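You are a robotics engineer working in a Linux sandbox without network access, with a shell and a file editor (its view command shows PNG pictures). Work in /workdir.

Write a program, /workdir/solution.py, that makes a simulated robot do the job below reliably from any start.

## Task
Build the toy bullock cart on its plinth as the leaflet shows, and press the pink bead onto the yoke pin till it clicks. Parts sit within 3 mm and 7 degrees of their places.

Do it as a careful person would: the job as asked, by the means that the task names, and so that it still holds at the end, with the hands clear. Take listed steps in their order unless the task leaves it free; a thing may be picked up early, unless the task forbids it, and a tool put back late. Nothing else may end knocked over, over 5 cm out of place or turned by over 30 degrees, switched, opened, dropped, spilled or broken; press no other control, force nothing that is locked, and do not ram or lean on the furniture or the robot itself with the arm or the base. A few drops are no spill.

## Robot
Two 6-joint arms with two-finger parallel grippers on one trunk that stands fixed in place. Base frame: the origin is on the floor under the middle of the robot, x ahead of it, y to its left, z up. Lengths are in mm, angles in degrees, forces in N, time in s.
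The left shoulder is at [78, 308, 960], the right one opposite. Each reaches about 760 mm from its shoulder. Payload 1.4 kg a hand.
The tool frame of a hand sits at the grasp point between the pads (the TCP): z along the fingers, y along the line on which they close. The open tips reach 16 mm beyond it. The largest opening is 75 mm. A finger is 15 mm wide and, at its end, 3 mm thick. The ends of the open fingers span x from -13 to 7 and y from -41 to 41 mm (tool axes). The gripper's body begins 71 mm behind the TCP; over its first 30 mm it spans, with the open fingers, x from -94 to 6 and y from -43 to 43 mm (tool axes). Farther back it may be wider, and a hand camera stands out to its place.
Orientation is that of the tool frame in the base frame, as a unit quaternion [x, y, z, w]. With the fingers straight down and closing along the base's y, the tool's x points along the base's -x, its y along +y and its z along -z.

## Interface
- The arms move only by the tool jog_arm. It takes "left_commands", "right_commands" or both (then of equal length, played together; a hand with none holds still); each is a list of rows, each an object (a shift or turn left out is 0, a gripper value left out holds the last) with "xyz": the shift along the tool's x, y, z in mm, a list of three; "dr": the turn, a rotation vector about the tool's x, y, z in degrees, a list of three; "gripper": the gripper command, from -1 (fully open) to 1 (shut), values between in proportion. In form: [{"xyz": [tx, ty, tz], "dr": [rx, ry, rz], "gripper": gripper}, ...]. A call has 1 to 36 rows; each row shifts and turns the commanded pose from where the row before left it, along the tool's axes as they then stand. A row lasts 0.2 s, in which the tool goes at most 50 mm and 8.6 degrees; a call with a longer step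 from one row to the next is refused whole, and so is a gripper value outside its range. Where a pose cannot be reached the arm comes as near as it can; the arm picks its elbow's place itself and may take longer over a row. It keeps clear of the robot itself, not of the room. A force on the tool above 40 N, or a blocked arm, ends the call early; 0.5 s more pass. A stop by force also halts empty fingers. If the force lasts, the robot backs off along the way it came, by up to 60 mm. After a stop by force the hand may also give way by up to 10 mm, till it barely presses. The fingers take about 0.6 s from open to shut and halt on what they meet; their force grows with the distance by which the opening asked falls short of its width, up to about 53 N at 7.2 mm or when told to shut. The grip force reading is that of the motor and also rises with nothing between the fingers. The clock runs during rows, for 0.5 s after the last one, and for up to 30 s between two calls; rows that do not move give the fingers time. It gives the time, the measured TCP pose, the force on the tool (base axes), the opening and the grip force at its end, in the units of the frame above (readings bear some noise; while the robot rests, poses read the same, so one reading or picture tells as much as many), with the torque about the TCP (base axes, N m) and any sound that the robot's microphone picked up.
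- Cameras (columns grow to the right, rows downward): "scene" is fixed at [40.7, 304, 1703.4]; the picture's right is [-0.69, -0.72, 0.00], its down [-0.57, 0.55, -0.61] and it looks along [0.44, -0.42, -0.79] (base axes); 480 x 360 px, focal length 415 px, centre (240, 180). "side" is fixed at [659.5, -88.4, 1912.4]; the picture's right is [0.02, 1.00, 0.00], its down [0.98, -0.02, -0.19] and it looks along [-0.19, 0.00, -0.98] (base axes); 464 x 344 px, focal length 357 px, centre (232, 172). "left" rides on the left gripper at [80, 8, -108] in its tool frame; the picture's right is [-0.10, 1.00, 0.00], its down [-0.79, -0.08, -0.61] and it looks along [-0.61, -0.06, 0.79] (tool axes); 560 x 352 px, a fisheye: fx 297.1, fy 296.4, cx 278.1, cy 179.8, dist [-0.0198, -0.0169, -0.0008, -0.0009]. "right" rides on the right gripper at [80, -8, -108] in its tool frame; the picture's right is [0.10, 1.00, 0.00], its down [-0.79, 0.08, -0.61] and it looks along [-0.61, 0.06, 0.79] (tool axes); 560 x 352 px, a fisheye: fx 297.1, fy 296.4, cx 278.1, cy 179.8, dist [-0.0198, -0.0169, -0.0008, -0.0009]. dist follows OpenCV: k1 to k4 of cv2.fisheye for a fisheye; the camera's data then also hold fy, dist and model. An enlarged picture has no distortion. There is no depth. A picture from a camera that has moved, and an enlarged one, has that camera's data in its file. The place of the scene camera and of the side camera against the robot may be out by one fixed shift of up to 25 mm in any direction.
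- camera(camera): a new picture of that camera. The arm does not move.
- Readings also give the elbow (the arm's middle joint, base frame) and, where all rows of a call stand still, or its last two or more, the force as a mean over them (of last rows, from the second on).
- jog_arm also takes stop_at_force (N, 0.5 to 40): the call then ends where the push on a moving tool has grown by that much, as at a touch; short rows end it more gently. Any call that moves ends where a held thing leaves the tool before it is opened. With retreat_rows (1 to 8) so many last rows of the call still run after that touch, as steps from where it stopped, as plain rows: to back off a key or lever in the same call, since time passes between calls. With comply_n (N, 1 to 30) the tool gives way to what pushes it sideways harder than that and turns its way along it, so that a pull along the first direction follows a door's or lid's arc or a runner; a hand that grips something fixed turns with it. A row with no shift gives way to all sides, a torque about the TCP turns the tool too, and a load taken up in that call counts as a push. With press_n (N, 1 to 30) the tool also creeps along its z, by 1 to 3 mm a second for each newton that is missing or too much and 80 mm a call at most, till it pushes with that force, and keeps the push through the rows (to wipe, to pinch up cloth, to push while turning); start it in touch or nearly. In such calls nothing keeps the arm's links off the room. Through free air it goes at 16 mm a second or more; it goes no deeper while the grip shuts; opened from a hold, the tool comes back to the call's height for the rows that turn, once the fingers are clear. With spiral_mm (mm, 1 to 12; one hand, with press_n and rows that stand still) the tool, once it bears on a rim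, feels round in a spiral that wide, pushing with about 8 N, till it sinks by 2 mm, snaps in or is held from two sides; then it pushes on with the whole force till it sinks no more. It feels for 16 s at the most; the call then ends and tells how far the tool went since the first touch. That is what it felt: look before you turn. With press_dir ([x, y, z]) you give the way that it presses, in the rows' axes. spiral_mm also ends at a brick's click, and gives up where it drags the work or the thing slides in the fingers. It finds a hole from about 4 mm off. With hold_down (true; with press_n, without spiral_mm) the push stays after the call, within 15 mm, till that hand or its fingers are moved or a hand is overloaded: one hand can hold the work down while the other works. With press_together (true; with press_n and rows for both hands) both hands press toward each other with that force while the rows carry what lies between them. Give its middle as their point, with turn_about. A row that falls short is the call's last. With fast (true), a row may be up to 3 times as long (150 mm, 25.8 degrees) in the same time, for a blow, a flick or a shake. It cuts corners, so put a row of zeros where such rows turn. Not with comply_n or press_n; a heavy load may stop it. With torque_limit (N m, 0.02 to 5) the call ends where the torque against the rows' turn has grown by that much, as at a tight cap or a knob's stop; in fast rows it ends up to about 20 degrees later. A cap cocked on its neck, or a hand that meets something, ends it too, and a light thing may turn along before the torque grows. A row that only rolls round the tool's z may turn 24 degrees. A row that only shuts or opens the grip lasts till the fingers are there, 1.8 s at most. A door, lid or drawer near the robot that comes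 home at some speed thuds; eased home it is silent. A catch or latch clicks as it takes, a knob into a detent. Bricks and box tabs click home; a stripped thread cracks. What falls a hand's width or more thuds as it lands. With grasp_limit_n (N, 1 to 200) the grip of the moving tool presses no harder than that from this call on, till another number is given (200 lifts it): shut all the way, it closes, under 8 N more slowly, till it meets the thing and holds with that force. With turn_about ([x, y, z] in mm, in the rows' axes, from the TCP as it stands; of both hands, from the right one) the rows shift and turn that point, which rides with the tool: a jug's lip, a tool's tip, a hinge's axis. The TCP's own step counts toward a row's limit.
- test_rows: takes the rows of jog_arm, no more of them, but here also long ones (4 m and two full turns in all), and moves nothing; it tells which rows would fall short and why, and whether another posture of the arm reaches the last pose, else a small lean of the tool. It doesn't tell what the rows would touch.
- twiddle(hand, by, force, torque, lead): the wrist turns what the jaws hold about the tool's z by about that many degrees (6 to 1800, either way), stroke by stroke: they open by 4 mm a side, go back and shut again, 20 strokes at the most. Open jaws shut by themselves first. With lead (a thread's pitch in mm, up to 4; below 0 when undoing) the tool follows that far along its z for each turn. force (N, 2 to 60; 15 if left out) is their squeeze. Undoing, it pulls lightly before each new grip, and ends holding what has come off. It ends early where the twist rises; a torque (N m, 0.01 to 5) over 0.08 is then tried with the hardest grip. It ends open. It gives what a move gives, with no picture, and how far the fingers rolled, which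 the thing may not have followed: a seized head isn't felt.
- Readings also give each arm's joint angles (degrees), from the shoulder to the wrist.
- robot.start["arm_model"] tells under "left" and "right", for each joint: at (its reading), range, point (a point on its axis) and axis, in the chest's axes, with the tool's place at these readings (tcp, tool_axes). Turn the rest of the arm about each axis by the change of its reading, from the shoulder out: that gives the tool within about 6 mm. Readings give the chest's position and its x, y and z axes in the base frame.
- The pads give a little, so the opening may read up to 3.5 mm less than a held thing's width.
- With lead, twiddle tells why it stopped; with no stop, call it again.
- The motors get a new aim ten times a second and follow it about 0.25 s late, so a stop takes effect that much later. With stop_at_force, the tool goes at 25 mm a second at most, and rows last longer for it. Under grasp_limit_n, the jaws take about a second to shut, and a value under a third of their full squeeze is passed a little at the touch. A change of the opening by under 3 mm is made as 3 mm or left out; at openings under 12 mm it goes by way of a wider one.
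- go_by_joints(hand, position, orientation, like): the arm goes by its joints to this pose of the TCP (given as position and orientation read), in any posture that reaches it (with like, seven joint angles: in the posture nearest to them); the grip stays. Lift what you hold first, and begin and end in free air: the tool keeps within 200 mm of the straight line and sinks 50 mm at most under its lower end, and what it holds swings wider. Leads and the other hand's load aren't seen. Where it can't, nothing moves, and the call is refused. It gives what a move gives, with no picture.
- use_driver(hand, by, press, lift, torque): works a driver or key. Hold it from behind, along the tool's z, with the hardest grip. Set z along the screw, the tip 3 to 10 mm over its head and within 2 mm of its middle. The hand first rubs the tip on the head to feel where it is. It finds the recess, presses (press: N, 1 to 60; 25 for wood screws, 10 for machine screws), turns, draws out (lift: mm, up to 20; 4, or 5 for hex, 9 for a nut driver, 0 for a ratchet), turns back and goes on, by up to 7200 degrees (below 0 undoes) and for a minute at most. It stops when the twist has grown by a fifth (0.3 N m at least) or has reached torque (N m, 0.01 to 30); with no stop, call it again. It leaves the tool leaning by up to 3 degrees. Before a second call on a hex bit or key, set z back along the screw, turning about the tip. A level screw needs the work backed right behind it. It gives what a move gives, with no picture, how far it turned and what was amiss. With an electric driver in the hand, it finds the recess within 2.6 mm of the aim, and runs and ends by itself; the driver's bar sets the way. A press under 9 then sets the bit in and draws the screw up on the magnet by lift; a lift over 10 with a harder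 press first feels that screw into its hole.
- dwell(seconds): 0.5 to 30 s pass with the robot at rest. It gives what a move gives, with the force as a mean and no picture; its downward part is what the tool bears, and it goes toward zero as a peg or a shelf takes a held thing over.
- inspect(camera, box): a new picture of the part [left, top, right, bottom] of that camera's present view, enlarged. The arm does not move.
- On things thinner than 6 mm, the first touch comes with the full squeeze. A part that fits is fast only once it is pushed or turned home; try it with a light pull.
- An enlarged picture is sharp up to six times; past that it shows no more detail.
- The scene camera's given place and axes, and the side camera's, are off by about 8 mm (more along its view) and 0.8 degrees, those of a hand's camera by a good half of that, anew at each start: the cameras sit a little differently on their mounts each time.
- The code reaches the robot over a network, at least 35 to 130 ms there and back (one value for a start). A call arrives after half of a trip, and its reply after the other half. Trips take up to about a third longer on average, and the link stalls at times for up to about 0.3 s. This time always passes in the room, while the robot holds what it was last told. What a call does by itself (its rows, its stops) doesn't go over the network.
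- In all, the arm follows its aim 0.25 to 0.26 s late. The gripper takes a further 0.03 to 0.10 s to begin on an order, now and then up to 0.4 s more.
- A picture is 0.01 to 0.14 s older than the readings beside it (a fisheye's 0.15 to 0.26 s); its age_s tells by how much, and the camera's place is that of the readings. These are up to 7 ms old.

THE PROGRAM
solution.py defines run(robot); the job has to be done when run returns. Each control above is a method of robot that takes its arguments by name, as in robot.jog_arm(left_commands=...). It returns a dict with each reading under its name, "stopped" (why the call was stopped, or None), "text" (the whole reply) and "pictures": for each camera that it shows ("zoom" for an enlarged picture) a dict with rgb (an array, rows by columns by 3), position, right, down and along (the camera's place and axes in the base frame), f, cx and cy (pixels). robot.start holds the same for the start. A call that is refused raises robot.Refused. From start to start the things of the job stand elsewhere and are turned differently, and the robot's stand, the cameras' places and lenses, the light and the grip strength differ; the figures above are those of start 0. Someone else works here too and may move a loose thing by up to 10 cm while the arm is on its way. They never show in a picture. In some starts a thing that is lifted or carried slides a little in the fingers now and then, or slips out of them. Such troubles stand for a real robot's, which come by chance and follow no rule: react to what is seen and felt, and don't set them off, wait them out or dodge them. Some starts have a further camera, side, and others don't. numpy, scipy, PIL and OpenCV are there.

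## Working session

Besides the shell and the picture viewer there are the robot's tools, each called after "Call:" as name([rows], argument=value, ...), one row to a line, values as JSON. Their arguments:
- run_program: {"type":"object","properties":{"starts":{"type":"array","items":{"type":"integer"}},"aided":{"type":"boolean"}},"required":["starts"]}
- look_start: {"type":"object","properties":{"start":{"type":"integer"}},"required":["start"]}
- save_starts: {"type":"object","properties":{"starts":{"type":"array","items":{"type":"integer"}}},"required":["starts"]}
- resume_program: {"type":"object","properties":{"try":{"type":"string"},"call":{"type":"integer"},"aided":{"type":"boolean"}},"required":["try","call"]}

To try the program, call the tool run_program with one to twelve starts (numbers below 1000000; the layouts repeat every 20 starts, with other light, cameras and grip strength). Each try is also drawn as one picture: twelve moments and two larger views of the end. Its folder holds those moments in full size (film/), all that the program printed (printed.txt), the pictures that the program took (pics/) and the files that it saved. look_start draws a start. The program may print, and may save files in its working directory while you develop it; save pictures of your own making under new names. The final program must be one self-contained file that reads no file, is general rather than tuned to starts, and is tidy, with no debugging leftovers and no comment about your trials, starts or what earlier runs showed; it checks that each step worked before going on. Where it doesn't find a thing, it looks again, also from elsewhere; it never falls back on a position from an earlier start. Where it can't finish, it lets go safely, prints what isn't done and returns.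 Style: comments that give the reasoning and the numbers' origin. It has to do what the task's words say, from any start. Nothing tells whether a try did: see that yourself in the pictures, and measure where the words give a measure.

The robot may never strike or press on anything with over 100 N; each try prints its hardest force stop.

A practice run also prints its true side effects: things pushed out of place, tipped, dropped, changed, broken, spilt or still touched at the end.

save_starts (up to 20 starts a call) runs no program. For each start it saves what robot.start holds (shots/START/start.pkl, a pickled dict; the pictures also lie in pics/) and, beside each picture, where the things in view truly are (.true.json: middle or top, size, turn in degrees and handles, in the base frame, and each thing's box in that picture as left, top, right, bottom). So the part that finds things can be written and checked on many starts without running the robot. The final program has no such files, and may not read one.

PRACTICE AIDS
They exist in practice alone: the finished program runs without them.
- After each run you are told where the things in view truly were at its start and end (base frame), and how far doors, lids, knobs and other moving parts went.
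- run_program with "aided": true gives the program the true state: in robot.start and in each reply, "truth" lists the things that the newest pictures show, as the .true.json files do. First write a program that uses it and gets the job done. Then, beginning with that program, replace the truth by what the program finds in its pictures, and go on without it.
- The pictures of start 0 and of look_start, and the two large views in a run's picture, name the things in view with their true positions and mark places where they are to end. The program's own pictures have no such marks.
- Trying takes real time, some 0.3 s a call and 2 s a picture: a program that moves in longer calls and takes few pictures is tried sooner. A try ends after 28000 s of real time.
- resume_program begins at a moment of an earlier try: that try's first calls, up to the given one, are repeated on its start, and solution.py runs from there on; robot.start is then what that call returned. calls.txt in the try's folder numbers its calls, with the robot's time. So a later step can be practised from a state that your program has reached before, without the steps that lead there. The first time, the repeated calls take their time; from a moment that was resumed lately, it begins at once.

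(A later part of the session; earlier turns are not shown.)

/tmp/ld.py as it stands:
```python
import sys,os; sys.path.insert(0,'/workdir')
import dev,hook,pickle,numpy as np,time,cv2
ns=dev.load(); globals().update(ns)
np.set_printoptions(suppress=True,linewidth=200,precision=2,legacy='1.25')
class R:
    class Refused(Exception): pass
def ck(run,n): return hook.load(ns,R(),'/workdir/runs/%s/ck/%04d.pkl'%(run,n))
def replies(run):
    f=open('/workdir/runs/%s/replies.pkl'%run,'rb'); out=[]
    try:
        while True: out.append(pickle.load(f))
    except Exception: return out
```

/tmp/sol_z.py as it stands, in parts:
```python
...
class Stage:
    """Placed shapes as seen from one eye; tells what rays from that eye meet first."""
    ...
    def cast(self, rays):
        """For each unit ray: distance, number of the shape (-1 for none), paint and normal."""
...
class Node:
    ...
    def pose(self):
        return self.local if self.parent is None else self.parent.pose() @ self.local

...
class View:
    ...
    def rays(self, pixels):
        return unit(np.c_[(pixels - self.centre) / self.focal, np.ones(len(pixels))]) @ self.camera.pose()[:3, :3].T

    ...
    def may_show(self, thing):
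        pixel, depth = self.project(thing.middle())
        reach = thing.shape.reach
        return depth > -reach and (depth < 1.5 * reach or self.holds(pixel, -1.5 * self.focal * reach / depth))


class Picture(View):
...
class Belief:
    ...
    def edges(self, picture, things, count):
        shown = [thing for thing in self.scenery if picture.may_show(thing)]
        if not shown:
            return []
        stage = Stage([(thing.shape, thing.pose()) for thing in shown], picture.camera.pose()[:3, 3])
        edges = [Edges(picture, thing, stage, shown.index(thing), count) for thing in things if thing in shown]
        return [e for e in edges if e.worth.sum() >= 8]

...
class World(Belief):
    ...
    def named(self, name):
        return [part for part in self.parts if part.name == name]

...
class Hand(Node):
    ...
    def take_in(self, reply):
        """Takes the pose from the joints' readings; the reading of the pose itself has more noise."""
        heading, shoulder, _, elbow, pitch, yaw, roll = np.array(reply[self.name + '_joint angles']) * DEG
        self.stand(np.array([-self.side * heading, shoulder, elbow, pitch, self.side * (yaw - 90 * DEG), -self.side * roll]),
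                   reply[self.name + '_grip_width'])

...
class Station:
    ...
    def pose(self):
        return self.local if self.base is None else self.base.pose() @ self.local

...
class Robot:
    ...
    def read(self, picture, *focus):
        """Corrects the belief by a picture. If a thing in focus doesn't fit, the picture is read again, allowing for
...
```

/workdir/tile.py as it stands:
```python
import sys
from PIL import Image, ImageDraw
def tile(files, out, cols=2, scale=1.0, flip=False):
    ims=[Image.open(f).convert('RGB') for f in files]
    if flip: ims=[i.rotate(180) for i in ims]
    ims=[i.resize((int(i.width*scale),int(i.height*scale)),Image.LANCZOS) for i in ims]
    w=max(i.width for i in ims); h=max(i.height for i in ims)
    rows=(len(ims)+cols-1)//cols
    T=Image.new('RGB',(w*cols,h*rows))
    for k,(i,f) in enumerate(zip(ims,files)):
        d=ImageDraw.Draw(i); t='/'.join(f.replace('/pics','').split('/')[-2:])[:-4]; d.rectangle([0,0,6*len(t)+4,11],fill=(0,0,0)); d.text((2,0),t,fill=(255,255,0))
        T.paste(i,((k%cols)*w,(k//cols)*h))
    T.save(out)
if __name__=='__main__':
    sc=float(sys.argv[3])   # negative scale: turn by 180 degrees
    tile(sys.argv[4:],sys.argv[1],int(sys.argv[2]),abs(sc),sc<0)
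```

```bash
cd /workdir; grep -n "^\[1[6-9][0-9]\|^\[20[0-9]\|^\[21[0-9]" runs/027_start4/log.txt | cut -c1-200; python tile.py v/a.png 4 0.6 runs/027_start4/o/{0172,0175,0179,0180,0183,0185,0189,0193,0195,0197,0201,0209}.jpg
```

```text
194:[160 292/339]       trim [[-3.2, 0.6, -13.6]] [ 0.    0.    0.    0.72 -1.26  0.  ] False
195:[161 294/340]       trim [[-1.8, 2.3, -11.3]] [0. 0. 0. 0. 0. 0.] True
196:[162 294/342]     look left j0 bed 0.78 bead 0.69
197:[162 294/342]    miss [[1.84, 2.54, 21.03]] was [[2.3, 1.8, 21.3]] [-0.4 -1.8 -1.5] sd [0.72 0.75 0.17]
198:[163 294/343]     look right j0 bed 0.59 bead 0.68
199:[163 294/343]    miss [[1.7, 2.39, 21.13]] was [[1.8, 2.5, 21.0]] [-0.3 -1.3 -1.6] sd [0.73 0.58 0.21]
200:[163 294/343]       trim [[-2.4, 1.7, -11.1]] [ 0.    0.    0.    0.69 -0.72  0.  ] False
201:[164 296/345]       trim [[-1.5, 1.4, -8.7]] [-0.04  0.    0.    0.17 -0.17  0.  ] False
202:[165 297/346]       trim [[-0.7, -0.2, -7.2]] [ 0.    0.    0.   -0.36 -0.32  0.  ] False
203:[166 298/347]       trim [[-1.0, 2.8, -8.4]] [-0.04  0.    0.    0.    0.    1.4 ] False
204:[167 300/348]       trim [[-1.2, 1.7, -8.4]] [0. 0. 0. 0. 0. 0.] True
205:[168 300/349]     look left j0 bed 0.71 bead 0.64
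206:[168 300/349]    miss [[2.66, 0.73, 18.61]] was [[1.7, 1.1, 18.4]] [-0.8 -0.3 -2.8] sd [0.3  0.83 0.14]
207:[169 300/351]     look right j0 bed 0.60 bead 0.68
208:[169 300/351]    miss [[2.52, 0.62, 18.74]] was [[2.7, 0.7, 18.6]] [-0.7 -0.1 -2.8] sd [0.39 0.69 0.19]
209:[169 300/351]       trim [[-0.7, 2.5, -8.7]] [0.02 0.   0.   0.   0.   0.65] False
210:[170 302/352]       trim [[-0.7, 2.1, -8.8]] [0. 0. 0. 0. 0. 0.] True
211:[171 304/354]    stabbed [[-0.24, -0.19, 0.52]] lag [ 0.1  1.3  0.  -1.  -0.2  0. ]
212:[172 304/356]     look left j1 bed 0.69 bead 0.59
213:[172 304/356]    miss [[-0.03, -1.4, 2.63]] was [[-0.6, -0.4, 1.5]] [-9.5  1.4 -3.2] sd [0.4  1.66 0.36]
214:[173 304/358]     look right j0 bed 0.55 bead 0.71
215:[173 304/358]    miss [[0.07, -1.57, 2.59]] was [[-0.0, -1.4, 2.6]] [-6.1  0.8 -3. ] sd [0.47 0.29 0.24]
216:[173 304/358]    lean 70.38342616180684 [-66.  51.  86.  -3.  57. -34.]
217:[174 310/364]    wiggled [[0.35, -1.59, 1.92]]
218:[175 310/365]     look left j0 bed 0.64 bead 0.67
219:[175 310/365]    miss [[0.38, -1.82, 2.21]] was [[0.3, -1.8, 2.3]] [-8.8  0.8 -3.4] sd [0.36 1.21 0.27]
220:[176 310/367]     look right j0 bed 0.57 bead 0.70
221:[176 310/367]    miss [[0.41, -1.78, 2.26]] was [[0.4, -1.8, 2.2]] [-6.4  0.4 -2.9] sd [0.46 0.31 0.24]
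222:[179 315/371]     look left j0 bed 0.72 bead 0.78
223:[179 315/371]    miss [[0.14, -0.56, 2.1]] was [[0.0, 0.0, 1.1]] [-2.9 -0.7 -2.9] sd [0.24 0.4  0.31]
224:[180 315/373]     look right j0 bed 0.65 bead 0.78
225:[180 315/373]    miss [[0.14, -0.47, 2.02]] was [[0.1, -0.6, 2.1]] [-2.  -1.  -2.9] sd [0.23 0.24 0.18]
226:[180 315/373] TROUBLE loose
227:[180 315/373] CHECKPOINT 180 2
228:[180 315/373] pick bead right cost 1.4 direct w 15.1 at [ 410. -158.  845.] z [ 0.07  0.   -1.  ] grasp [ 1.  0. 21.] q [23. 32. 95. 49. -2. 13.]
229:[183 329/381]     look right j0 bead 0.74
230:[185 332/383]     look right j0 
231:[185 332/383] TROUBLE the bead is not between the fingers
232:[189 338/388]     look right j0 bed 0.79 yoke 0.85 plint 0.59
233:[189 338/388]    unsure yoke 0.85 [[-0.1, 0.0, 1.7], [-0.0, 0.1, 3.1]] 2
234:[191 342/392]     look right j0 yoke 0.87 plint 0.83
235:[191 342/392] CHECKPOINT 191 2
236:[193 345/394]     look right j0 
237:[193 345/395]     find bead True (array([ 412., -158.,  833.]), array([-0.  ,  0.01,  1.  ])) ['794 0.79 334', '756 0.76 292']
238:[193 345/396] pick bead right cost 2.6 direct w 15.1 at [ 413. -158.  844.] z [-0.1  -0.01 -0.99] grasp [ 0.  1. 21.] q [20. 42. 80. 63.  4. 21.]
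239:[195 349/399]     look right j0 bead 0.73
240:[197 352/401]     look right j0 bead 0.74
241:[197 352/401]       trim [[-0.3, 2.0, -0.1]] [0.   0.04 0.   0.   0.28 1.62] False
242:[198 354/402]       trim [[0.5, 0.5, 0.2]] [0. 0. 0. 0. 0. 0.] True
243:[198 354/402]   grasp error [-0.4  0.5 -0.3] [ 0.8 -1.1 -1. ]
244:[199 355/403]   width 13.6
245:[199 355/403] fit bead at [ 411. -158.  823.] z [-0.12  0.   -0.99] q [20. 43. 77. 67.  3. 22.]
246:[200 361/410]    views 36 [(10.9, [0.69, -0.69, -0.21]), (11.1, [0.46, -0.8, -0.39]), (11.2, [0.49, -0.85, -0.21])] took [ 0.69 -0.69 -0.21]
247:[201 361/412]     look left j1 bed 0.73 bead 0.57
248:[201 361/412]    miss [[-0.67, 0.17, 0.68]] was [[0.6, 0.2, 0.5]] [-9.8 -2.8  0.1] sd [1.22 1.28 0.56]
249:[201 361/412]    lean 7.133798185601066 [20. 42. 80. 63.  3. 22.]
250:[202 363/414]    pressed 4 [[-0.29, 2.46, -1.86]] [-9.3 -3.   0.1] False moved [ 0.   0.2  0.1 -0.7 -0.4  0. ] lag [-0.1  2.1  1.1 -1.7 -1.1 -0.1] [0.2, -0.3, 5.8] t: 363.0 left_position: [284.3, 
251:[203 363/416]     look left j0 bed 0.73 bead 0.57
252:[203 363/416]    miss [[0.15, 0.44, 0.28]] was [[-0.3, 2.4, -0.1]] [-10.7  -6.3  -1.5] sd [1.43 1.55 0.65]
253:[204 365/418]    pressed 8 [[0.65, 0.89, -0.46]] [-10.7  -6.3  -1.6] False moved [-0.1  0.1  0.  -0.1  0.   0. ] lag [-0.   3.2  1.7 -3.9 -2.1 -0.2] [-1.0, -0.9, 10.9] t: 365.1 left_position: [284
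254:[205 365/420]     look left j0 bed 0.74 bead 0.58
255:[205 365/420]    miss [[0.95, 0.58, 0.32]] was [[0.6, 0.4, 0.9]] [-10.   -9.4  -1.2] sd [1.46 1.58 0.65]
256:[206 367/422]    pressed 12 [[1.95, 0.82, -0.16]] [-10.   -9.4  -1.2] False moved [-0.1  0.   0.1 -0.1 -0.1 -0.1] lag [-0.1  4.4  2.1 -5.4 -2.6 -0.2] [-0.2, 1.0, 15.2] t: 367.1 left_position: [284
257:[207 367/424]     look left j0 bed 0.74 bead 0.61
258:[207 367/424]    miss [[0.03, -0.39, 0.71]] was [[2.0, 0.7, 1.0]] [-10.5  -9.1  -0.9] sd [1.44 1.58 0.67]
259:[208 369/426]    pressed 17 [[0.24, -0.17, -1.43]] [-10.6  -9.3  -0.9] False moved [ 0.   0.3  0.  -0.2 -0.1  0. ] lag [-0.2  5.3  2.8 -7.2 -3.3 -0.4] [-1.9, 0.2, 19.0] t: 369.2 left_position: [28
260:[209 369/428]     look left j0 bed 0.74 bead 0.62
261:[209 369/428]    miss [[1.07, 0.15, -0.04]] was [[0.3, -0.3, -0.3]] [ -9.1 -11.   -0.6] sd [1.45 1.58 0.64]
262:[210 371/430]    pressed 23 [[1.11, -0.23, -1.09]] [ -9.2 -11.1  -0.7] False moved [ 0.   0.1  0.1 -0.1  0.   0.1] lag [-0.3  7.   3.4 -9.7 -4.3 -0.6] [-0.8, 0.6, 25.9] t: 371.2 left_position: [28
263:[211 371/432]     look left j0 bed 0.74 bead 0.58
264:[211 371/432]    miss [[1.28, 0.49, -0.36]] was [[1.2, -0.3, 0.1]] [ -7.8 -12.3  -0.4] sd [1.46 1.58 0.65]
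265:[212 373/434]    pressed 30 [[2.19, -1.24, -6.38]] [ -8.4 -12.5  -0.2] False moved [ 0.   0.8  0.2 -0.3 -0.1 -0.1] lag [ -0.4   8.1   4.2 -12.2  -5.3  -0.5] [0.5, 1.5, 30.8] t: 373.4 left_position
266:[213 373/436]     look left j3 bed 0.74 bead 0.57
267:[213 373/436]    miss [[6.5, 1.64, 0.38]] was [[2.3, -1.3, -5.2]] [ -1.4 -16.4  -0.4] sd [2.28 2.45 0.9 ]
268:[215 378/441] TROUBLE the bead does not click
269:[215 378/441] TROUBLE giving up on bead
270:[216 379/443] put bead at [ 541. -402.  757.] up [-0.1   0.18  0.98] z [ 0.18  0.09 -0.98]
271:[218 383/450]     look right j0 tray 0.41
```

View /workdir/v/a.png

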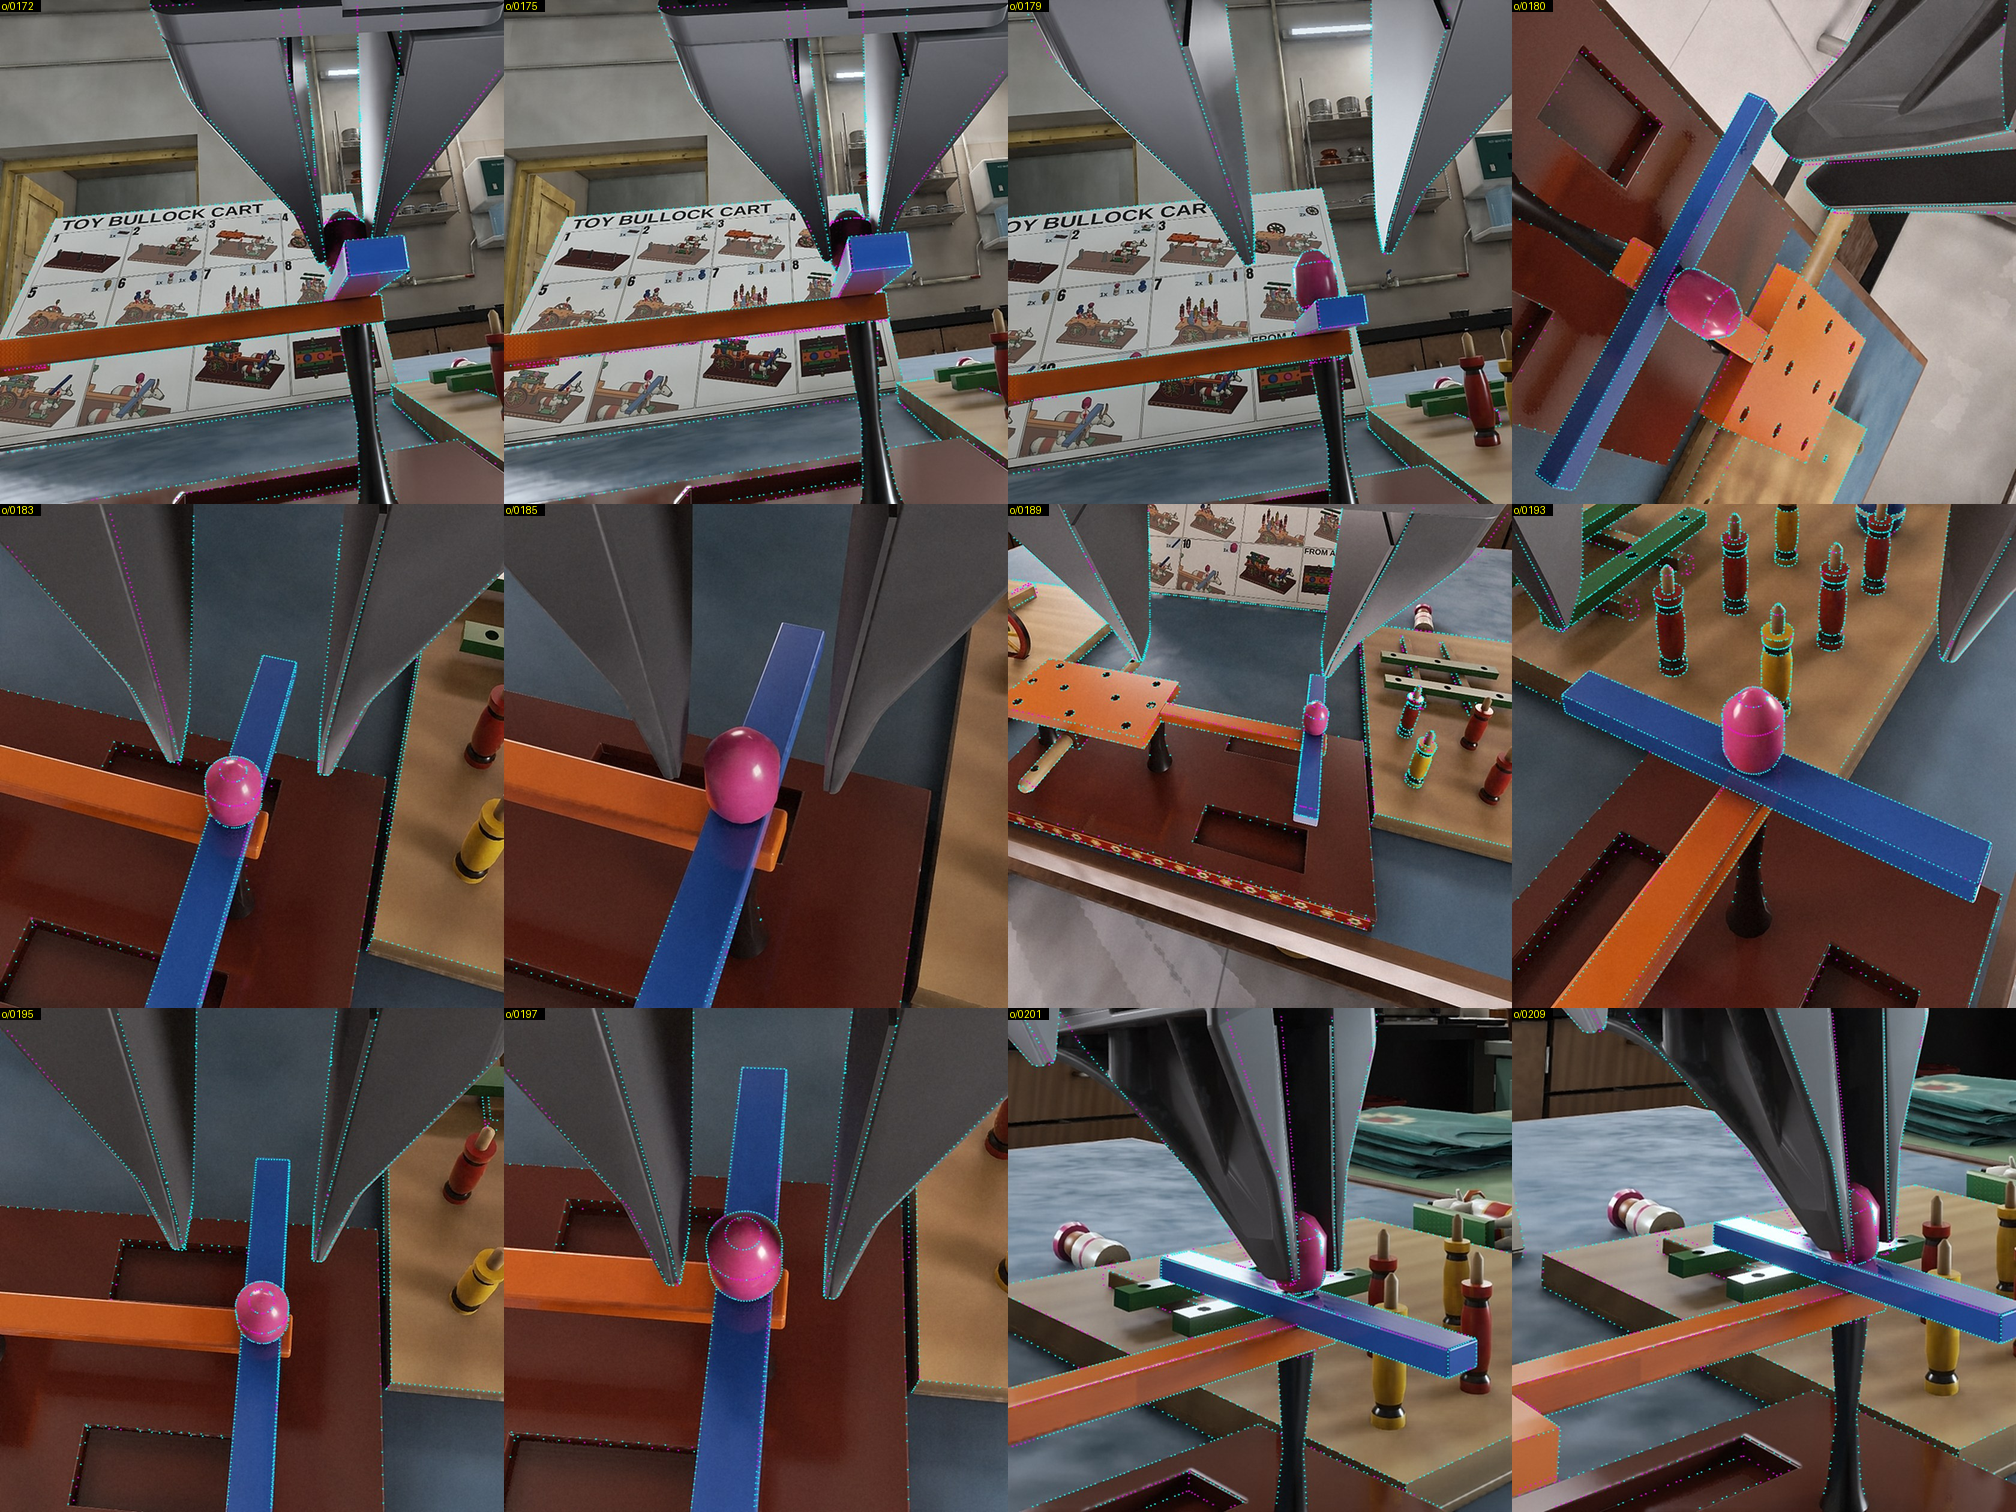

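```bash
cd /workdir; cat src/c_sight.py; cat rp.py
```

```text
# ---------------------------------------------------------------- belief: where things are, and how sure that is

class Node:
    """A frame that hangs on a parent frame. Its uncertain numbers are a slice of the belief's state."""

    def __init__(self, belief, name, shape=None, size=6):
        self.belief, self.name, self.shape = belief, name, shape
        self.parent, self.local = None, np.eye(4)
        self.slots = slice(len(belief.spread), len(belief.spread) + size)
        belief.spread = np.pad(belief.spread, (0, size))
        belief.nodes.append(self)

    def pose(self):
        return self.local if self.parent is None else self.parent.pose() @ self.local

    def middle(self):
        return carry(self.pose(), self.shape.middle)

    def rides_on(self, other):
        return self is other or (self.parent is not None and self.parent.rides_on(other))

    def motion(self):
        """How each number of the state turns and shifts this frame (about the base frame's origin)."""
        motion = np.zeros((6, len(self.belief.spread))) if self.parent is None else self.parent.motion()
        if self.slots.stop > self.slots.start:
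            motion[:, self.slots] += adjoint(self.pose())
        return motion

    def correct(self, step):
        self.local = self.local @ small_pose(step)

    def put(self, parent, local, degrees, mm):
        """Forgets all that was known: the frame now stands at that pose on the parent, give or take so much."""
        self.parent, self.local = parent, local
        self.belief.spread[self.slots], self.belief.spread[:, self.slots] = 0, 0
        self.loosen(degrees, mm)

    def loosen(self, degrees, mm, about=None):
        """Allows for a chance turn and shift: one figure each, or three along the parent's axes."""
        if about is None:
            about = np.zeros(3) if self.shape is None else self.shape.middle
        axes = adjoint(frame(self.local[:3, :3].T, about)) * np.r_[np.ones(3) * degrees * DEG, np.ones(3) * mm]
        self.belief.spread[self.slots, self.slots] += axes @ axes.T

    def hand_over(self, parent):
        """Hangs the frame on another parent where it stands; what is known of its pose is kept."""
        pose, change = self.pose(), np.eye(len(self.belief.spread))
        motion = self.motion() - (0 if parent is None else parent.motion())
        change[self.slots] = adjoint(inverse(pose)) @ motion
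        self.belief.spread = change @ self.belief.spread @ change.T
        self.parent, self.local = parent, pose if parent is None else inverse(parent.pose()) @ pose

    def motion_against(self, other, point):
        """As motion, but relative to another frame and about a point."""
        return adjoint(shift(-point)) @ (self.motion() - (0 if other is None else other.motion()))

    def doubt(self, other, point):
        """The covariance of one of its points relative to another frame."""
        motion = self.motion_against(other, point)[3:]
        return motion @ self.belief.spread @ motion.T


def opponent(colours):
    """Logarithmic brightness, red against green and yellow against blue. Differences ignore a colour cast."""
    return np.log(colours + 12) @ np.array([[1 / 3, 1, 0.5], [1 / 3, -1, 0.5], [1 / 3, 0, -1]], np.float32)


PAINT_TABLE = np.array(list(PAINTS.values()), np.float32)
PAINT_COLOUR = opponent(PAINT_TABLE[:, :3])


class View:
    """The geometry of an enlarged picture, taken or only planned; those have no distortion."""

    def __init__(self, camera, focal, centre, size):
        self.camera, self.focal, self.centre, self.size = camera, focal, np.array(centre), np.array(size)

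    def project(self, points):
        """Pixels and depths of points."""
        seen = carry(inverse(self.camera.pose()), points)
        return seen[..., :2] / np.maximum(seen[..., 2:], 1) * self.focal + self.centre, seen[..., 2]

    def rays(self, pixels):
        return unit(np.c_[(pixels - self.centre) / self.focal, np.ones(len(pixels))]) @ self.camera.pose()[:3, :3].T

    def level_points(self, pixels, height):
        """Where the rays through these pixels come down to that height."""
        eye, rays = self.camera.pose()[:3, 3], self.rays(pixels)
        return eye + rays * (height - eye[2]) / np.minimum(rays[:, 2:], -0.05)

    def holds(self, pixels, margin=0):
        return np.all((pixels >= margin) & (pixels <= self.size - 1 - margin), -1)

    def may_show(self, thing):
        pixel, depth = self.project(thing.middle())
        reach = thing.shape.reach
        return depth > -reach and (depth < 1.5 * reach or self.holds(pixel, -1.5 * self.focal * reach / depth))


class Picture(View):
    def __init__(self, data, camera, blur=0.8):
        super().__init__(camera, data['f'], (data['cx'] - 0.5, data['cy'] - 0.5), data['rgb'].shape[1::-1])
        self.rgb, self.smaller = cv2.GaussianBlur(data['rgb'].astype(np.float32), (0, 0), blur), {1: self}
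        # Most of a picture is plain, so the median change of colour is its grain.
        self.grain = max(1.2, np.median(np.linalg.norm(self.rgb[::5, 2::3] - self.rgb[::5, :-2:3], axis=-1)) ** 0.6 * 1.25)

    def reduced(self, size):
        if size not in self.smaller:
            small = cv2.resize(self.rgb, None, fx=1 / size, fy=1 / size, interpolation=cv2.INTER_AREA)
            cx, cy = (self.centre + 0.5) / size
            self.smaller[size] = Picture({'rgb': small, 'f': self.focal / size, 'cx': cx, 'cy': cy}, self.camera, 0.5)
        return self.smaller[size]


def sample(image, pixels):
    pixels = pixels.astype(np.float32)
    return cv2.remap(image, pixels[..., 0], pixels[..., 1], cv2.INTER_LINEAR, borderMode=cv2.BORDER_REPLICATE)


class Edges:
    """The edge points of one thing that should show in a picture, with the paints on their two sides."""

    REACH = 9       # pixels searched on either side

    def __init__(self, picture, thing, stage, number, count):
        self.picture, self.thing, self.middle = picture, thing, thing.middle()
        pose, camera = thing.pose(), picture.camera.pose()
        eye = camera[:3, 3]
        points, tangents, shows, lengths = thing.shape.outline(carry(inverse(pose), eye))
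        index = np.flatnonzero(shows)
        points = carry(pose, points[index])
        pixels, depths = picture.project(points)
        runs = picture.project(points + 0.1 * tangents[index] @ pose[:3, :3].T)[0] - pixels
        lengths = 10 * np.linalg.norm(runs, axis=1) * lengths[index] * (picture.holds(pixels, 4) & (depths > 30))
        keep = thing.shape.lots[index] < lengths / max(3, lengths.sum() / count)
        index, points, pixels, depths = index[keep], points[keep], pixels[keep], depths[keep]
        normals = unit(runs[keep][:, ::-1] * [1, -1])

        # One ray through each point tells whether it is hidden, one on either side what lies there.
        hits = stage.cast(picture.rays(np.vstack([pixels, pixels - 1.3 * normals, pixels + 1.3 * normals])))
        distance, owner, paint, facing = (hit.reshape(3, len(points), *hit.shape[1:]) for hit in hits)
        behind = distance - np.linalg.norm(points - eye, axis=1)
        slack = 1 + 8 * depths / picture.focal
        own = (owner[1:] == number) & (abs(behind[1:]) < 2.5 * slack)
        differs = (paint[1] != paint[2]) | (dot(facing[1], facing[2]) < np.cos(28 * DEG)) | (own[0] != own[1])
        keep = (behind[0] > -0.6) & own.any(0) & differs & np.all(own | (behind[1:] > -slack), 0)
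        self.index, self.points, self.pixels, self.normals = index[keep], points[keep], pixels[keep], normals[keep]
        self.paints, self.scale = paint[1:, keep], picture.focal / depths[keep]
        self.outward = (own[0] * 1.0 - own[1])[keep]

        # How each point moves in the picture, and along its normal, as the thing turns about its middle and shifts.
        slope = np.dstack([np.tile(np.eye(2), (len(self), 1, 1)), (picture.centre - self.pixels) / picture.focal])
        slope = slope * self.scale[:, None, None] @ camera[:3, :3].T
        self.flow = np.dstack([np.cross((self.points - self.middle)[:, None], slope), slope])
        self.rows = (self.normals[..., None] * self.flow).sum(1)
        self.jump = PAINT_COLOUR[self.paints[1]] - PAINT_COLOUR[self.paints[0]]
        self.vary = np.sqrt((PAINT_TABLE[self.paints, 3:] ** 2).sum(0))
        self.plain = (self.paints[0] == self.paints[1])      # a mere crease may not show at all
        self.vary[self.plain] = 0.5, 0.15
        self.worth = np.where(self.plain, 0.25, 1.0)

    def __len__(self):
        return len(self.points)

    def likeness(self, jumps):
        """From 0 to 1: how like the expected edge these changes of colour are (points, candidates, 3)."""
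        hue, expected = jumps[..., 1:], self.jump[:, None, 1:]
        # Glare and shade wash hues out, so a good part of the expected change of hue is enough.
        share = np.clip(dot(hue, expected) / (dot(expected, expected) + 1e-6), 0.45, 1.1)
        miss = hue - share[..., None] * expected
        odd = dot(miss, miss) / self.vary[:, 1:] ** 2 + ((jumps[..., 0] - 0.8 * self.jump[:, :1]) / self.vary[:, :1]) ** 2
        strength = jumps[..., 0] ** 2 + 2 * dot(hue, hue)
        faint = 0.004 + 0.03 * (self.jump[:, :1] ** 2 + 2 * dot(expected, expected)) * (self.paints.min(0) > 0)[:, None]
        return strength / (strength + faint) / (1 + odd / 6) ** 3

    def measure(self):
        """Finds, along each normal, the places where the colour changes fastest."""
        offsets = np.arange(-self.REACH - 2, self.REACH + 3)
        line = self.pixels[:, None] + offsets[:, None] * self.normals[:, None]
        sideways = (self.normals[:, ::-1] * [1.2, -1.2])[:, None]
        colours = sum(sample(self.picture.rgb, line + k * sideways) for k in (-1, 0, 1)) / 3
        # Glare turns any paint white; where it lies on both sides, no edge can show.
        glare = colours[:, [self.REACH - 1, self.REACH + 5]].min(-1) > 185
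        self.vary[glare.any(1)] = 1, 0.5
        self.worth[glare.all(1)] = 0.1
        change = colours[:, 2:] - colours[:, :-2]
        grey = change.mean(-1, keepdims=True)
        change = np.linalg.norm(grey + 1.5 * (change - grey), axis=-1)
        before, here, after = change[:, :-2], change[:, 1:-1], change[:, 2:]
        peak = (here > before) & (here >= after) & self.picture.holds(line[:, 2:-2], 2)
        self.places = offsets[2:-2] + peak * 0.5 * (after - before) / np.maximum(2 * here - before - after, 1e-6)
        colours = opponent(colours)
        self.weights = peak * self.likeness(colours[:, 4:] - colours[:, :-4]) / (1 + (4 * self.picture.grain / (here + 0.01)) ** 4)

    def evidence(self, move, blur):
        """What the edges found near the places expected after that move say, as information matrix and vector."""
        miss = self.places - (self.rows @ move)[:, None]
        chances = self.weights * np.exp(-0.5 * (miss / blur) ** 2)
        total = chances.sum(1)
        self.trust = total / (total + 0.08)
        self.support = self.trust @ self.worth / self.worth.sum()
        return self.weigh(self.trust, dot(chances, self.places) / (total + 1e-9), blur)

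    def weigh(self, trust, offsets, blur):
        # The model's own faults don't average out, so many points count for no more than forty.
        weights = trust * np.sqrt(self.worth) / (0.25 * blur ** 2 + (0.12 * self.scale) ** 2) * min(1, 40 / len(self))
        # Blur makes an outline half a pixel too fat or thin, and a model's size is known to 0.7 % only;
        # neither must be taken for nearness.
        rows = np.c_[self.rows, 0.5 * self.outward, 0.007 * dot(self.normals, self.pixels - self.pixels.mean(0))]
        matrix, vector = rows.T * weights @ rows, rows.T * weights @ offsets
        tie = matrix[:6, 6:] @ np.linalg.inv(matrix[6:, 6:] + np.eye(2))
        matrix, vector = matrix[:6, :6] - tie @ matrix[6:, :6], vector[:6] - tie @ vector[6:]
        # Nor does any outline tell a pose better than to 0.1 mm, and 0.25 mm at its ends.
        seen = self.points.mean(0)
        faults = adjoint(shift(seen - self.middle)) * np.repeat([0.25 / np.linalg.norm(self.points - seen, axis=1).max(), 0.1], 3)
        damp = np.linalg.inv(np.eye(6) + matrix @ faults @ faults.T)
        return damp @ matrix, damp @ vector

    def agreement(self, colours, moves, step):
        """How much of the outline meets edges in a blurred picture, for each set of moves (points, sets, 2)."""
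        pixels, across = self.pixels[:, None] + moves, (0.7 * step + 1) * self.normals[:, None]
        scores = self.likeness(sample(colours, pixels + across) - sample(colours, pixels - across))
        return self.worth @ np.where(self.picture.holds(pixels), scores, 0.15)


class Belief:
    """One Kalman filter over the poses of all things, hands and cameras, fed with the edges in pictures."""

    GOOD, FAIR = 0.62, 0.4      # outlines that fit have 0.6 to 0.9 of their edges found, false ones mostly under 0.35

    def __init__(self):
        self.nodes, self.spread = [], np.zeros((0, 0))
        self.scenery = []       # all that has a shape and a known place

    def correct(self, step):
        for node in self.nodes:
            if step[node.slots].any():
                node.correct(step[node.slots])

    def remember(self):
        return [(node, dict(vars(node))) for node in self.nodes], self.spread.copy(), list(self.scenery)

    def restore(self, memory):
        for node, state in memory[0]:
            vars(node).update(state)
        self.spread, self.scenery = memory[1].copy(), list(memory[2])

    def edges(self, picture, things, count):
        shown = [thing for thing in self.scenery if picture.may_show(thing)]
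        if not shown:
            return []
        stage = Stage([(thing.shape, thing.pose()) for thing in shown], picture.camera.pose()[:3, 3])
        edges = [Edges(picture, thing, stage, shown.index(thing), count) for thing in things if thing in shown]
        return [e for e in edges if e.worth.sum() >= 8]

    def foresee(self, view, things):
        """Narrows the belief as a picture would in which the usual share of edges is found."""
        for e in self.edges(view, things, 80):
            motion, matrix = e.thing.motion_against(view.camera, e.middle), e.weigh(0.6, np.zeros(len(e)), 1.2)[0]
            reach = self.spread @ motion.T
            self.spread = self.spread - reach @ np.linalg.solve(np.eye(6) + matrix @ motion @ reach, matrix) @ reach.T

    def track(self, picture, things):
        """Corrects the belief by a picture. Returns the edges of each thing that should show."""
        moved = self.rough_fit(picture, things)
        moved, self.spread, edges = self.fit(picture, things, self.spread, moved,
                                             [(3.5, 3, 2.5, 2), (2.5, 1.8, 1.4), (1.5, 1.2, 1.2)], 450)
        return edges

    def fit(self, picture, things, spread, moved, rounds, count):
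        """An iterated Kalman update, begun that far from the prior. Each round finds the edges anew and then
        narrows down on them. Returns the whole step made in the state, the new covariance and the edges."""
        for blurs in rounds:
            edges = self.edges(picture, things, count)
            if not edges:
                self.correct(-moved)
                return 0 * moved, spread, []
            for e in edges:
                e.measure()
            motion = np.vstack([e.thing.motion_against(picture.camera, e.middle) for e in edges])
            reach = spread @ motion.T
            doubt, start, move = motion @ reach, -motion @ moved, np.zeros(len(motion))
            for blur in blurs:
                matrix, vector = np.zeros_like(doubt), np.zeros_like(move)
                for k, e in enumerate(edges):
                    own = slice(6 * k, 6 * k + 6)
                    evidence = e.evidence(move[own], blur)
                    if e.support > self.FAIR - 0.05 * blur:
                        matrix[own, own], vector[own] = evidence
                gain = np.linalg.inv(np.eye(len(move)) + matrix @ doubt)
                pull = gain @ (vector - matrix @ start)
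                move = start + doubt @ pull
            self.correct(reach @ pull - moved)
            moved = reach @ pull
        spread = spread - reach @ gain @ matrix @ reach.T
        return moved, (spread + spread.T) / 2, edges

    def rough_fit(self, picture, things):
        """Brings the outlines to within a few pixels. Returns the step made in the state.

        Each thing in turn, the plainest first, is slid over the picture as far as its doubt allows, with all
        that would have to move along. The best few places are tried out in a reduced picture."""
        moved, spread, done = np.zeros(len(self.spread)), self.spread, set()
        edges = self.edges(picture, things, 100)
        while any(e.thing not in done for e in edges):
            leader = max((e for e in edges if e.thing not in done), key=lambda e: e.worth.sum() * np.ptp(e.pixels, axis=0).min())
            done.add(leader.thing)
            motions = {e: e.thing.motion_against(picture.camera, e.middle) for e in edges}
            slide = leader.flow.mean(0) @ motions[leader]
            doubt = slide @ spread @ slide.T
            rows = leader.rows @ motions[leader]
            scatter = np.sqrt(np.quantile(dot(rows @ spread, rows), 0.8))
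            if scatter < 2.5:
                continue
            radius = min(3.5 * np.sqrt(np.linalg.eigvalsh(doubt)[-1]) + 3, 250)
            step = np.clip(radius / 11, 1.5, max(1.5, np.ptp(leader.pixels, axis=0).max() / 20, radius / 25))
            shifts = step * (np.argwhere(np.ones((2 * int(radius / step) + 1,) * 2)) - int(radius / step))
            doubt += np.eye(2) * (step / 2) ** 2
            far = dot(shifts @ np.linalg.inv(doubt), shifts)
            shifts, far = shifts[far < 14], far[far < 14]
            states = spread @ slide.T @ np.linalg.inv(doubt)
            group = []
            for e in edges:
                own = e.flow.mean(0) @ motions[e]
                if e is leader or np.trace(own @ states @ doubt @ (own @ states).T) > 0.75 * np.trace(own @ spread @ own.T):
                    group.append(e)
            colours = opponent(cv2.GaussianBlur(picture.rgb, (0, 0), 0.45 * step))
            scores = sum(e.agreement(colours, np.swapaxes(e.flow @ (motions[e] @ states) @ shifts.T, 1, 2), step) for e in group)
            scores = scores / sum(e.worth.sum() for e in group) - 0.003 * far
            usual, top, tries = np.median(scores), scores.max(), []
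            sizes = [size for size in (4, 2) if scatter > 3 * size and np.ptp(leader.pixels, axis=0).max() > 25 * size] + [1]
            group = [e.thing for e in group]
            while len(tries) < 3 and scores.max() >= top - 0.35 * (top - usual):
                best = np.argmax(scores)
                scores[np.linalg.norm(shifts - shifts[best], axis=1) < 3.5 * step] = -1
                tried = states @ shifts[best]
                self.correct(tried)
                for size in sizes:
                    tried, after, found = self.fit(picture.reduced(size), group, spread, tried, [(4, 3, 2.5, 2, 1.5)], 120)
                support = sum(e.support * e.worth.sum() for e in found) / (sum(e.worth.sum() for e in found) + 3)
                tries.append((support - 0.003 * far[best], tried, after))
                self.correct(-tried)
                if support > self.GOOD:
                    break
            support, tried, after = max(tries, key=lambda one: one[0])
            if support > self.FAIR:
                self.correct(tried)
                moved, spread = moved + tried, after
                edges = self.edges(picture, things, 100)
        return moved
import sys,pickle,numpy as np
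run=sys.argv[1]; a,b=int(sys.argv[2]),int(sys.argv[3]); f=open('/workdir/runs/%s/replies.pkl'%run,'rb'); base=int(sys.argv[4]) if len(sys.argv)>4 else 0
for n in range(base,b+1):
    try: name,k,r=pickle.load(f)
    except EOFError: break
    if n>=a and name!='inspect' and name!='start':
        h='left' if 'left_commands' in k else 'right'; rows=k[h+'_commands']
        extra=[l for l in r['text'].split('\n') if not l.startswith(('t:','left_','right_','chest','left joints','right joints'))]
        print(n,h,len(rows),r[h+'_position'],r[h+'_joint angles'],r[h+'_ft_force'],r[h+'_grip_width'],extra)
```

```bash
cd /workdir; sed -n '/^class Stage/,$p' src/a_geometry.py; cat hook.py | head -120; cat x4.py
```

```text
class Stage:
    """Placed shapes as seen from one eye; tells what rays from that eye meet first."""

    def __init__(self, placed, eye):
        cones, planes, blocks = [], [], []
        for number, (shape, pose) in enumerate(placed):
            rotation, position = pose[:3, :3], pose[:3, 3] - eye
            c, b, normals = shape.cones, shape.blocks, shape.planes[..., :3] @ rotation.T
            cones.append(np.c_[c[:, :3] @ rotation.T + position, c[:, 3:6] @ rotation.T, c[:, 6:11], np.full(len(c), number)])
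            planes.append(np.dstack([normals, shape.planes[..., 3] - normals @ position]))
            blocks.append(np.c_[b[:, :3] @ rotation.T + position, b[:, 3:], np.full(len(b), number)])
        self.cones, self.planes, self.blocks = np.vstack(cones), np.vstack(planes), np.vstack(blocks)

    @staticmethod
    def near_pairs(rays, middles, reaches):
        """The rays and solids for which the ray meets the solid's bounding ball."""
        square = dot(middles, middles) - reaches ** 2
        least = np.where(square > 0, np.sqrt(abs(square)), -1e9)
        return np.nonzero(rays @ middles.T > least)

    def cast(self, rays):
        """For each unit ray: distance, number of the shape (-1 for none), paint and normal."""
        c = self.cones
        i, k = self.near_pairs(rays, c[:, :3] + c[:, 3:6] * c[:, 8:9] / 2, c[:, 10])
        c, d = c[k], rays[i]
        base, axis, slope = c[:, :3], c[:, 3:6], c[:, 7] / c[:, 8]
        z0, z1 = -dot(base, axis), dot(d, axis)
        r0, r1 = c[:, 6] + slope * z0, slope * z1
        qa, qb, qc = 1 - z1 * z1 - r1 * r1, -dot(base, d) - z0 * z1 - r0 * r1, dot(base, base) - z0 * z0 - r0 * r0
        square = qb * qb - qa * qc
        ts = (np.array([[1], [-1]]) * np.sqrt(abs(square)) - qb) / (qa + 1e-15)
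        share = (z0 + ts * z1) / c[:, 8]
        t = np.where((square > 0) & (share >= 0) & (share <= 1) & (ts > 0), ts, np.inf).min(0)
        hit = np.isfinite(t)
        c, t, i, axis = c[hit], t[hit], i[hit], axis[hit]
        out = t[:, None] * d[hit] - c[:, :3]
        out = unit(out - dot(out, axis)[:, None] * axis)
        hits = [np.c_[i, t, c[:, 11], c[:, 9], unit(c[:, 8:9] * out - c[:, 7:8] * axis)]]

        i, k = self.near_pairs(rays, self.blocks[:, :3], self.blocks[:, 3])
        planes = self.planes[k]
        facing = dot(planes[..., :3], rays[i, None]) + 1e-12
        ts = -planes[..., 3] / facing
        entries = np.where(facing < 0, ts, -np.inf)
        t = entries.max(1)
        hit = (t < np.where(facing > 0, ts, np.inf).min(1)) & (t > 0)
        hits.append(np.c_[i, t, self.blocks[k, 5], self.blocks[k, 4], planes[np.arange(len(k)), entries.argmax(1), :3]][hit])

        hits = np.vstack(hits)
        hits = hits[np.argsort(hits[:, 1])]
        which, first = np.unique(hits[:, 0].astype(int), return_index=True)
        result = np.tile([1e5, -1, 0, 0, 0, 0], (len(rays), 1))
        result[which] = hits[first, 1:]
        return result[:, 0], result[:, 1].astype(int), result[:, 2].astype(int), result[:, 3:]
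"""dev hook: appended to the built solution; records replies, draws pictures, logs"""
import sys,os,time,pickle,numpy as np,cv2
sys.path.insert(0,'/workdir')
import dev
LOG=[]
class Rec:
    def __init__(s,robot): s.robot=robot; s.start=robot.start; s.Refused=robot.Refused; s.n=0; s.t=0; s.t0=time.time(); s.limit=json.load(open('/workdir/plan.json')).get('limit',9000); s.f=open('replies.pkl','wb'); pickle.dump(('start',{},robot.start),s.f)
    def __getattr__(s,name):
        def call(**k):
            if time.time()-s.t0>s.limit: raise TimeoutError
            r=getattr(s.robot,name)(**k); s.n+=1; s.t=r.get('t',s.t); pickle.dump((name,k,r),s.f); s.f.flush(); s.last=r; return r
        return call
class Replay:
    class Refused(Exception): pass
    def __init__(s,run,upto=10**9): s.f=open('/workdir/runs/%s/replies.pkl'%run,'rb'); s.start=pickle.load(s.f)[2]; s.n=0; s.t=0; s.upto=upto
    def __getattr__(s,name):
        def call(**k):
            if s.n>=s.upto: raise EOFError
            n,k0,r=pickle.load(s.f); s.n+=1; s.t=r.get('t',s.t); s.last=r
            if n!=name: raise EOFError('diverged at %d: %s vs %s'%(s.n,n,name))
            return r
        return call
def install(ns,robot,draw='o'):
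    t0=time.time(); np.set_printoptions(suppress=True,linewidth=200,legacy='1.25')
    LOG[:]=[open('log.txt','w')]
    def log(*w):
        print('[%d %.0f/%.0f]'%(robot.n,robot.t,time.time()-t0),*w,flush=True,file=LOG[0])
        if w and w[0]=='TROUBLE': print(robot.n,*w[1:])
    ns['log']=log
    if draw: os.makedirs(draw,exist_ok=True)
    look=ns['Robot'].read
    def look2(self,picture,*focus):
        p=look(self,picture,*focus); camera=p.camera
        if draw:
            p.raw=robot.last['pictures']['zoom']['rgb']
            im=dev.overlay(self.world,p,scale=1.5,flip=camera.hand is not None,edges=getattr(p,'edges',[]))
            cv2.imwrite('%s/%04d.jpg'%(draw,robot.n),im[...,::-1],[1,88])
        log('    look',camera.name,'j%d'%p.jolt,' '.join('%s %.2f'%(t.name.split()[-1][:5],v) for t,v in p.support.items() if t in focus or v<.45 and t.name!='finger'))
        return p
    ns['Robot'].read=look2
    find=ns['World'].find
    def find2(self,thing,odds,allowed,*a):
        del ns['DEBUG'][:]; r=find(self,thing,odds,allowed,*a); b=sorted(ns['DEBUG'],key=lambda d:-d[3])[:2]
        log('    find',thing.name,r,(thing.middle().round(),thing.pose()[:3,2].round(2)) if r else '',['%.0f %.2f %.0f'%d[1:4] for d in b]); return r
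    ns['World'].find=find2
    return log


import io,types,traceback,json,glob
def dump(ns,job,path):
    class P(pickle.Pickler):
        def persistent_id(s,o):
            if isinstance(o,(Rec,Replay)): return ('robot',)
            if isinstance(o,type) and ns.get(o.__name__) is o and o.__module__==ns['Job'].__module__: return ('class',o.__name__)
            for k,v in named.items():
                if o is v: return ('obj',k)
        def reducer_override(s,o):
            if type(o).__module__==ns['Job'].__module__ and ns.get(type(o).__name__) is type(o):
                return (blank,(type(o),),o.__dict__)
            return NotImplemented
    w=job.world; named={}
    for k,v in w.kinds.items(): named['k'+k]=v; named['s'+k]=v.shape
    ids={id(v):k for k,v in named.items()}
    def pid(s,o):
        if isinstance(o,(Rec,Replay)): return ('robot',)
        if isinstance(o,type) and ns.get(o.__name__) is o and o.__module__==ns['Job'].__module__: return ('class',o.__name__)
        if id(o) in ids: return ('obj',ids[id(o)])
    P.persistent_id=pid
    P(open(path,'wb')).dump(job)
def blank(c): return object.__new__(c)
def load(ns,robot,path):
    kinds=ns['make_kinds']()
    class U(pickle.Unpickler):
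        def persistent_load(s,p):
            if p[0]=='robot': return robot
            if p[0]=='class': return ns[p[1]]
            return kinds[p[1][1:]] if p[1][0]=='k' else kinds[p[1][1:]].shape
    return U(open(path,'rb')).load()
def main(ns,robot,draw='o'):
    robot=Rec(robot); log=install(ns,robot,draw); os.makedirs('ck',exist_ok=True); job=None
    t=robot.start.get('t',0)
    if t>0:   # resumed: take the checkpoint with this robot time
        for f in sorted(glob.glob('/workdir/runs/*/ck/*.json'),reverse=True):
            c=json.load(open(f))
            if c['start']==os.getcwd().split('start')[-1] and abs(c['t']-t)<0.06:
                job=load(ns,robot,f[:-5]+'.pkl'); robot.n=c['n']; robot.t=t; log('resumed',f); break
        else: print('no checkpoint for t',t); return
    def checkpoint(job):
        dump(ns,job,'ck/%04d.pkl'%robot.n); json.dump(dict(t=robot.t,n=robot.n,start=os.getcwd().split('start')[-1]),open('ck/%04d.json'%robot.n,'w')); log('CHECKPOINT',robot.n,len(job.fitted))
    ns['checkpoint']=checkpoint
    job=job or ns['Job'](robot)
    try: ns.get('experiment',ns['Job'].build)(job); end='DONE'
    except Exception as e: traceback.print_exc(file=LOG[0]); end='FAILED %r'%e
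    log(end); print(end,'fitted',len(job.fitted),'calls',robot.n,'t %.0f'%robot.t)


def experiment(job):
    import os, json, sys
    start = os.getcwd().split('start')[-1]
    plan = json.load(open('/workdir/plan.json'))
    plan = plan.get(start, plan.get('all', {}))
    if 'only' in plan:
        if not job.plinth_ready:
            try:
                job.place_plinth()
            except Trouble as trouble:
                log('TROUBLE', trouble); job.free_hands(False); job.place_plinth()
        steps = {name: stations for name, stations in leaflet_steps(job.world)}
        old = dict(job.steps)
        job.steps = [(name, old.get(name, steps[name])[:count]) for name, count in plan['only']]
    job.PATIENCE = plan.get('patience', 4)
    while True:
        try:
            return job.build()
        except Trouble:
            name = job.next_step()[0]
            log('TROUBLE', 'giving up on', name)
            if name in ('plinth', 'bed', 'check') or not plan.get('skip'):
                raise
            job.steps = [step for step in job.steps if step[0] != name]
            job.free_hands(True)


def run(robot):
    import sys; sys.path.insert(0,'/workdir'); import hook
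    hook.main(globals(),robot)
```

```bash
cd /workdir; cat > /tmp/t1.py <<'E'
exec(open('/tmp/ld.py').read())
R=replies('027_start4')
job=ck('027_start4',180); W=job.world; h=job.hands[1]; bead=W.named('bead')[0]
for n in (181,182,184):
    for hh in job.hands: hh.take_in(R[n][2])
    if n==181: continue
    p=Picture(R[n+1][2]['pictures']['zoom'],h.camera)
    shown=[t for t in W.scenery if p.may_show(t)]
    st=Stage([(t.shape,t.pose()) for t in shown],h.camera.pose()[:3,3])
    px=np.array([(x,y) for x in (50,280,500) for y in (50,280,500)])
    d,o,_,_=st.cast(p.rays(px))
    print(n,d.round(),[shown[k].name for k in o],h.camera.local[:3,3])
    print([(e.thing.name,len(e)) for e in W.edges(p,[bead,W.bed,*h.fingers],100)])
    job.read(p,bead); print(p.support and {t.name:v for t,v in p.support.items()},h.camera.local[:3,3])
E
python /tmp/t1.py
```

```text
Traceback (most recent call last):
  File "/tmp/t1.py", line 3, in <module>
    job=ck('027_start4',180); W=job.world; h=job.hands[1]; bead=W.named('bead')[0]
  File "<string>", line 7, in ck
TypeError: 'list' object is not callable
```

```bash
cd /workdir; sed -i 's/^R=replies/RR=replies/; s/R\[n/RR[n/g' /tmp/t1.py; python /tmp/t1.py
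```

```text
182 [265. 295.  95. 248. 203. 384. 262. 291. 103.] ['right tray', 'right tray', 'finger', 'plinth', 'yoke', 'table', 'plinth', 'plinth', 'finger'] [  76.03   -7.21 -114.02]
[('bead', 101), ('bed', 69), ('finger', 61), ('finger', 57)]
{'right tray': 0.7610079116506012, 'yoke': 0.7847741796675471, 'plinth': 0.7334496627136379, 'bead': 0.7269917323685111, 'finger': 0.7720101720210604} [  76.02   -7.21 -114.02]
184 [222. 260.   0. 214. 139.   0. 220. 179.   0.] ['right tray', 'right tray', 'palm', 'plinth', 'bead', 'palm', 'plinth', 'bed', 'palm'] [  76.02   -7.21 -114.02]
[('bead', 103), ('bed', 62), ('finger', 48), ('finger', 42)]
{'right tray': 0.811014094486698, 'yoke': 0.7960926837225122, 'plinth': 0.7256062472033485, 'bead': 0.7654015393324773, 'finger': 0.7355902389216772} [  76.     -7.2  -114.02]
```

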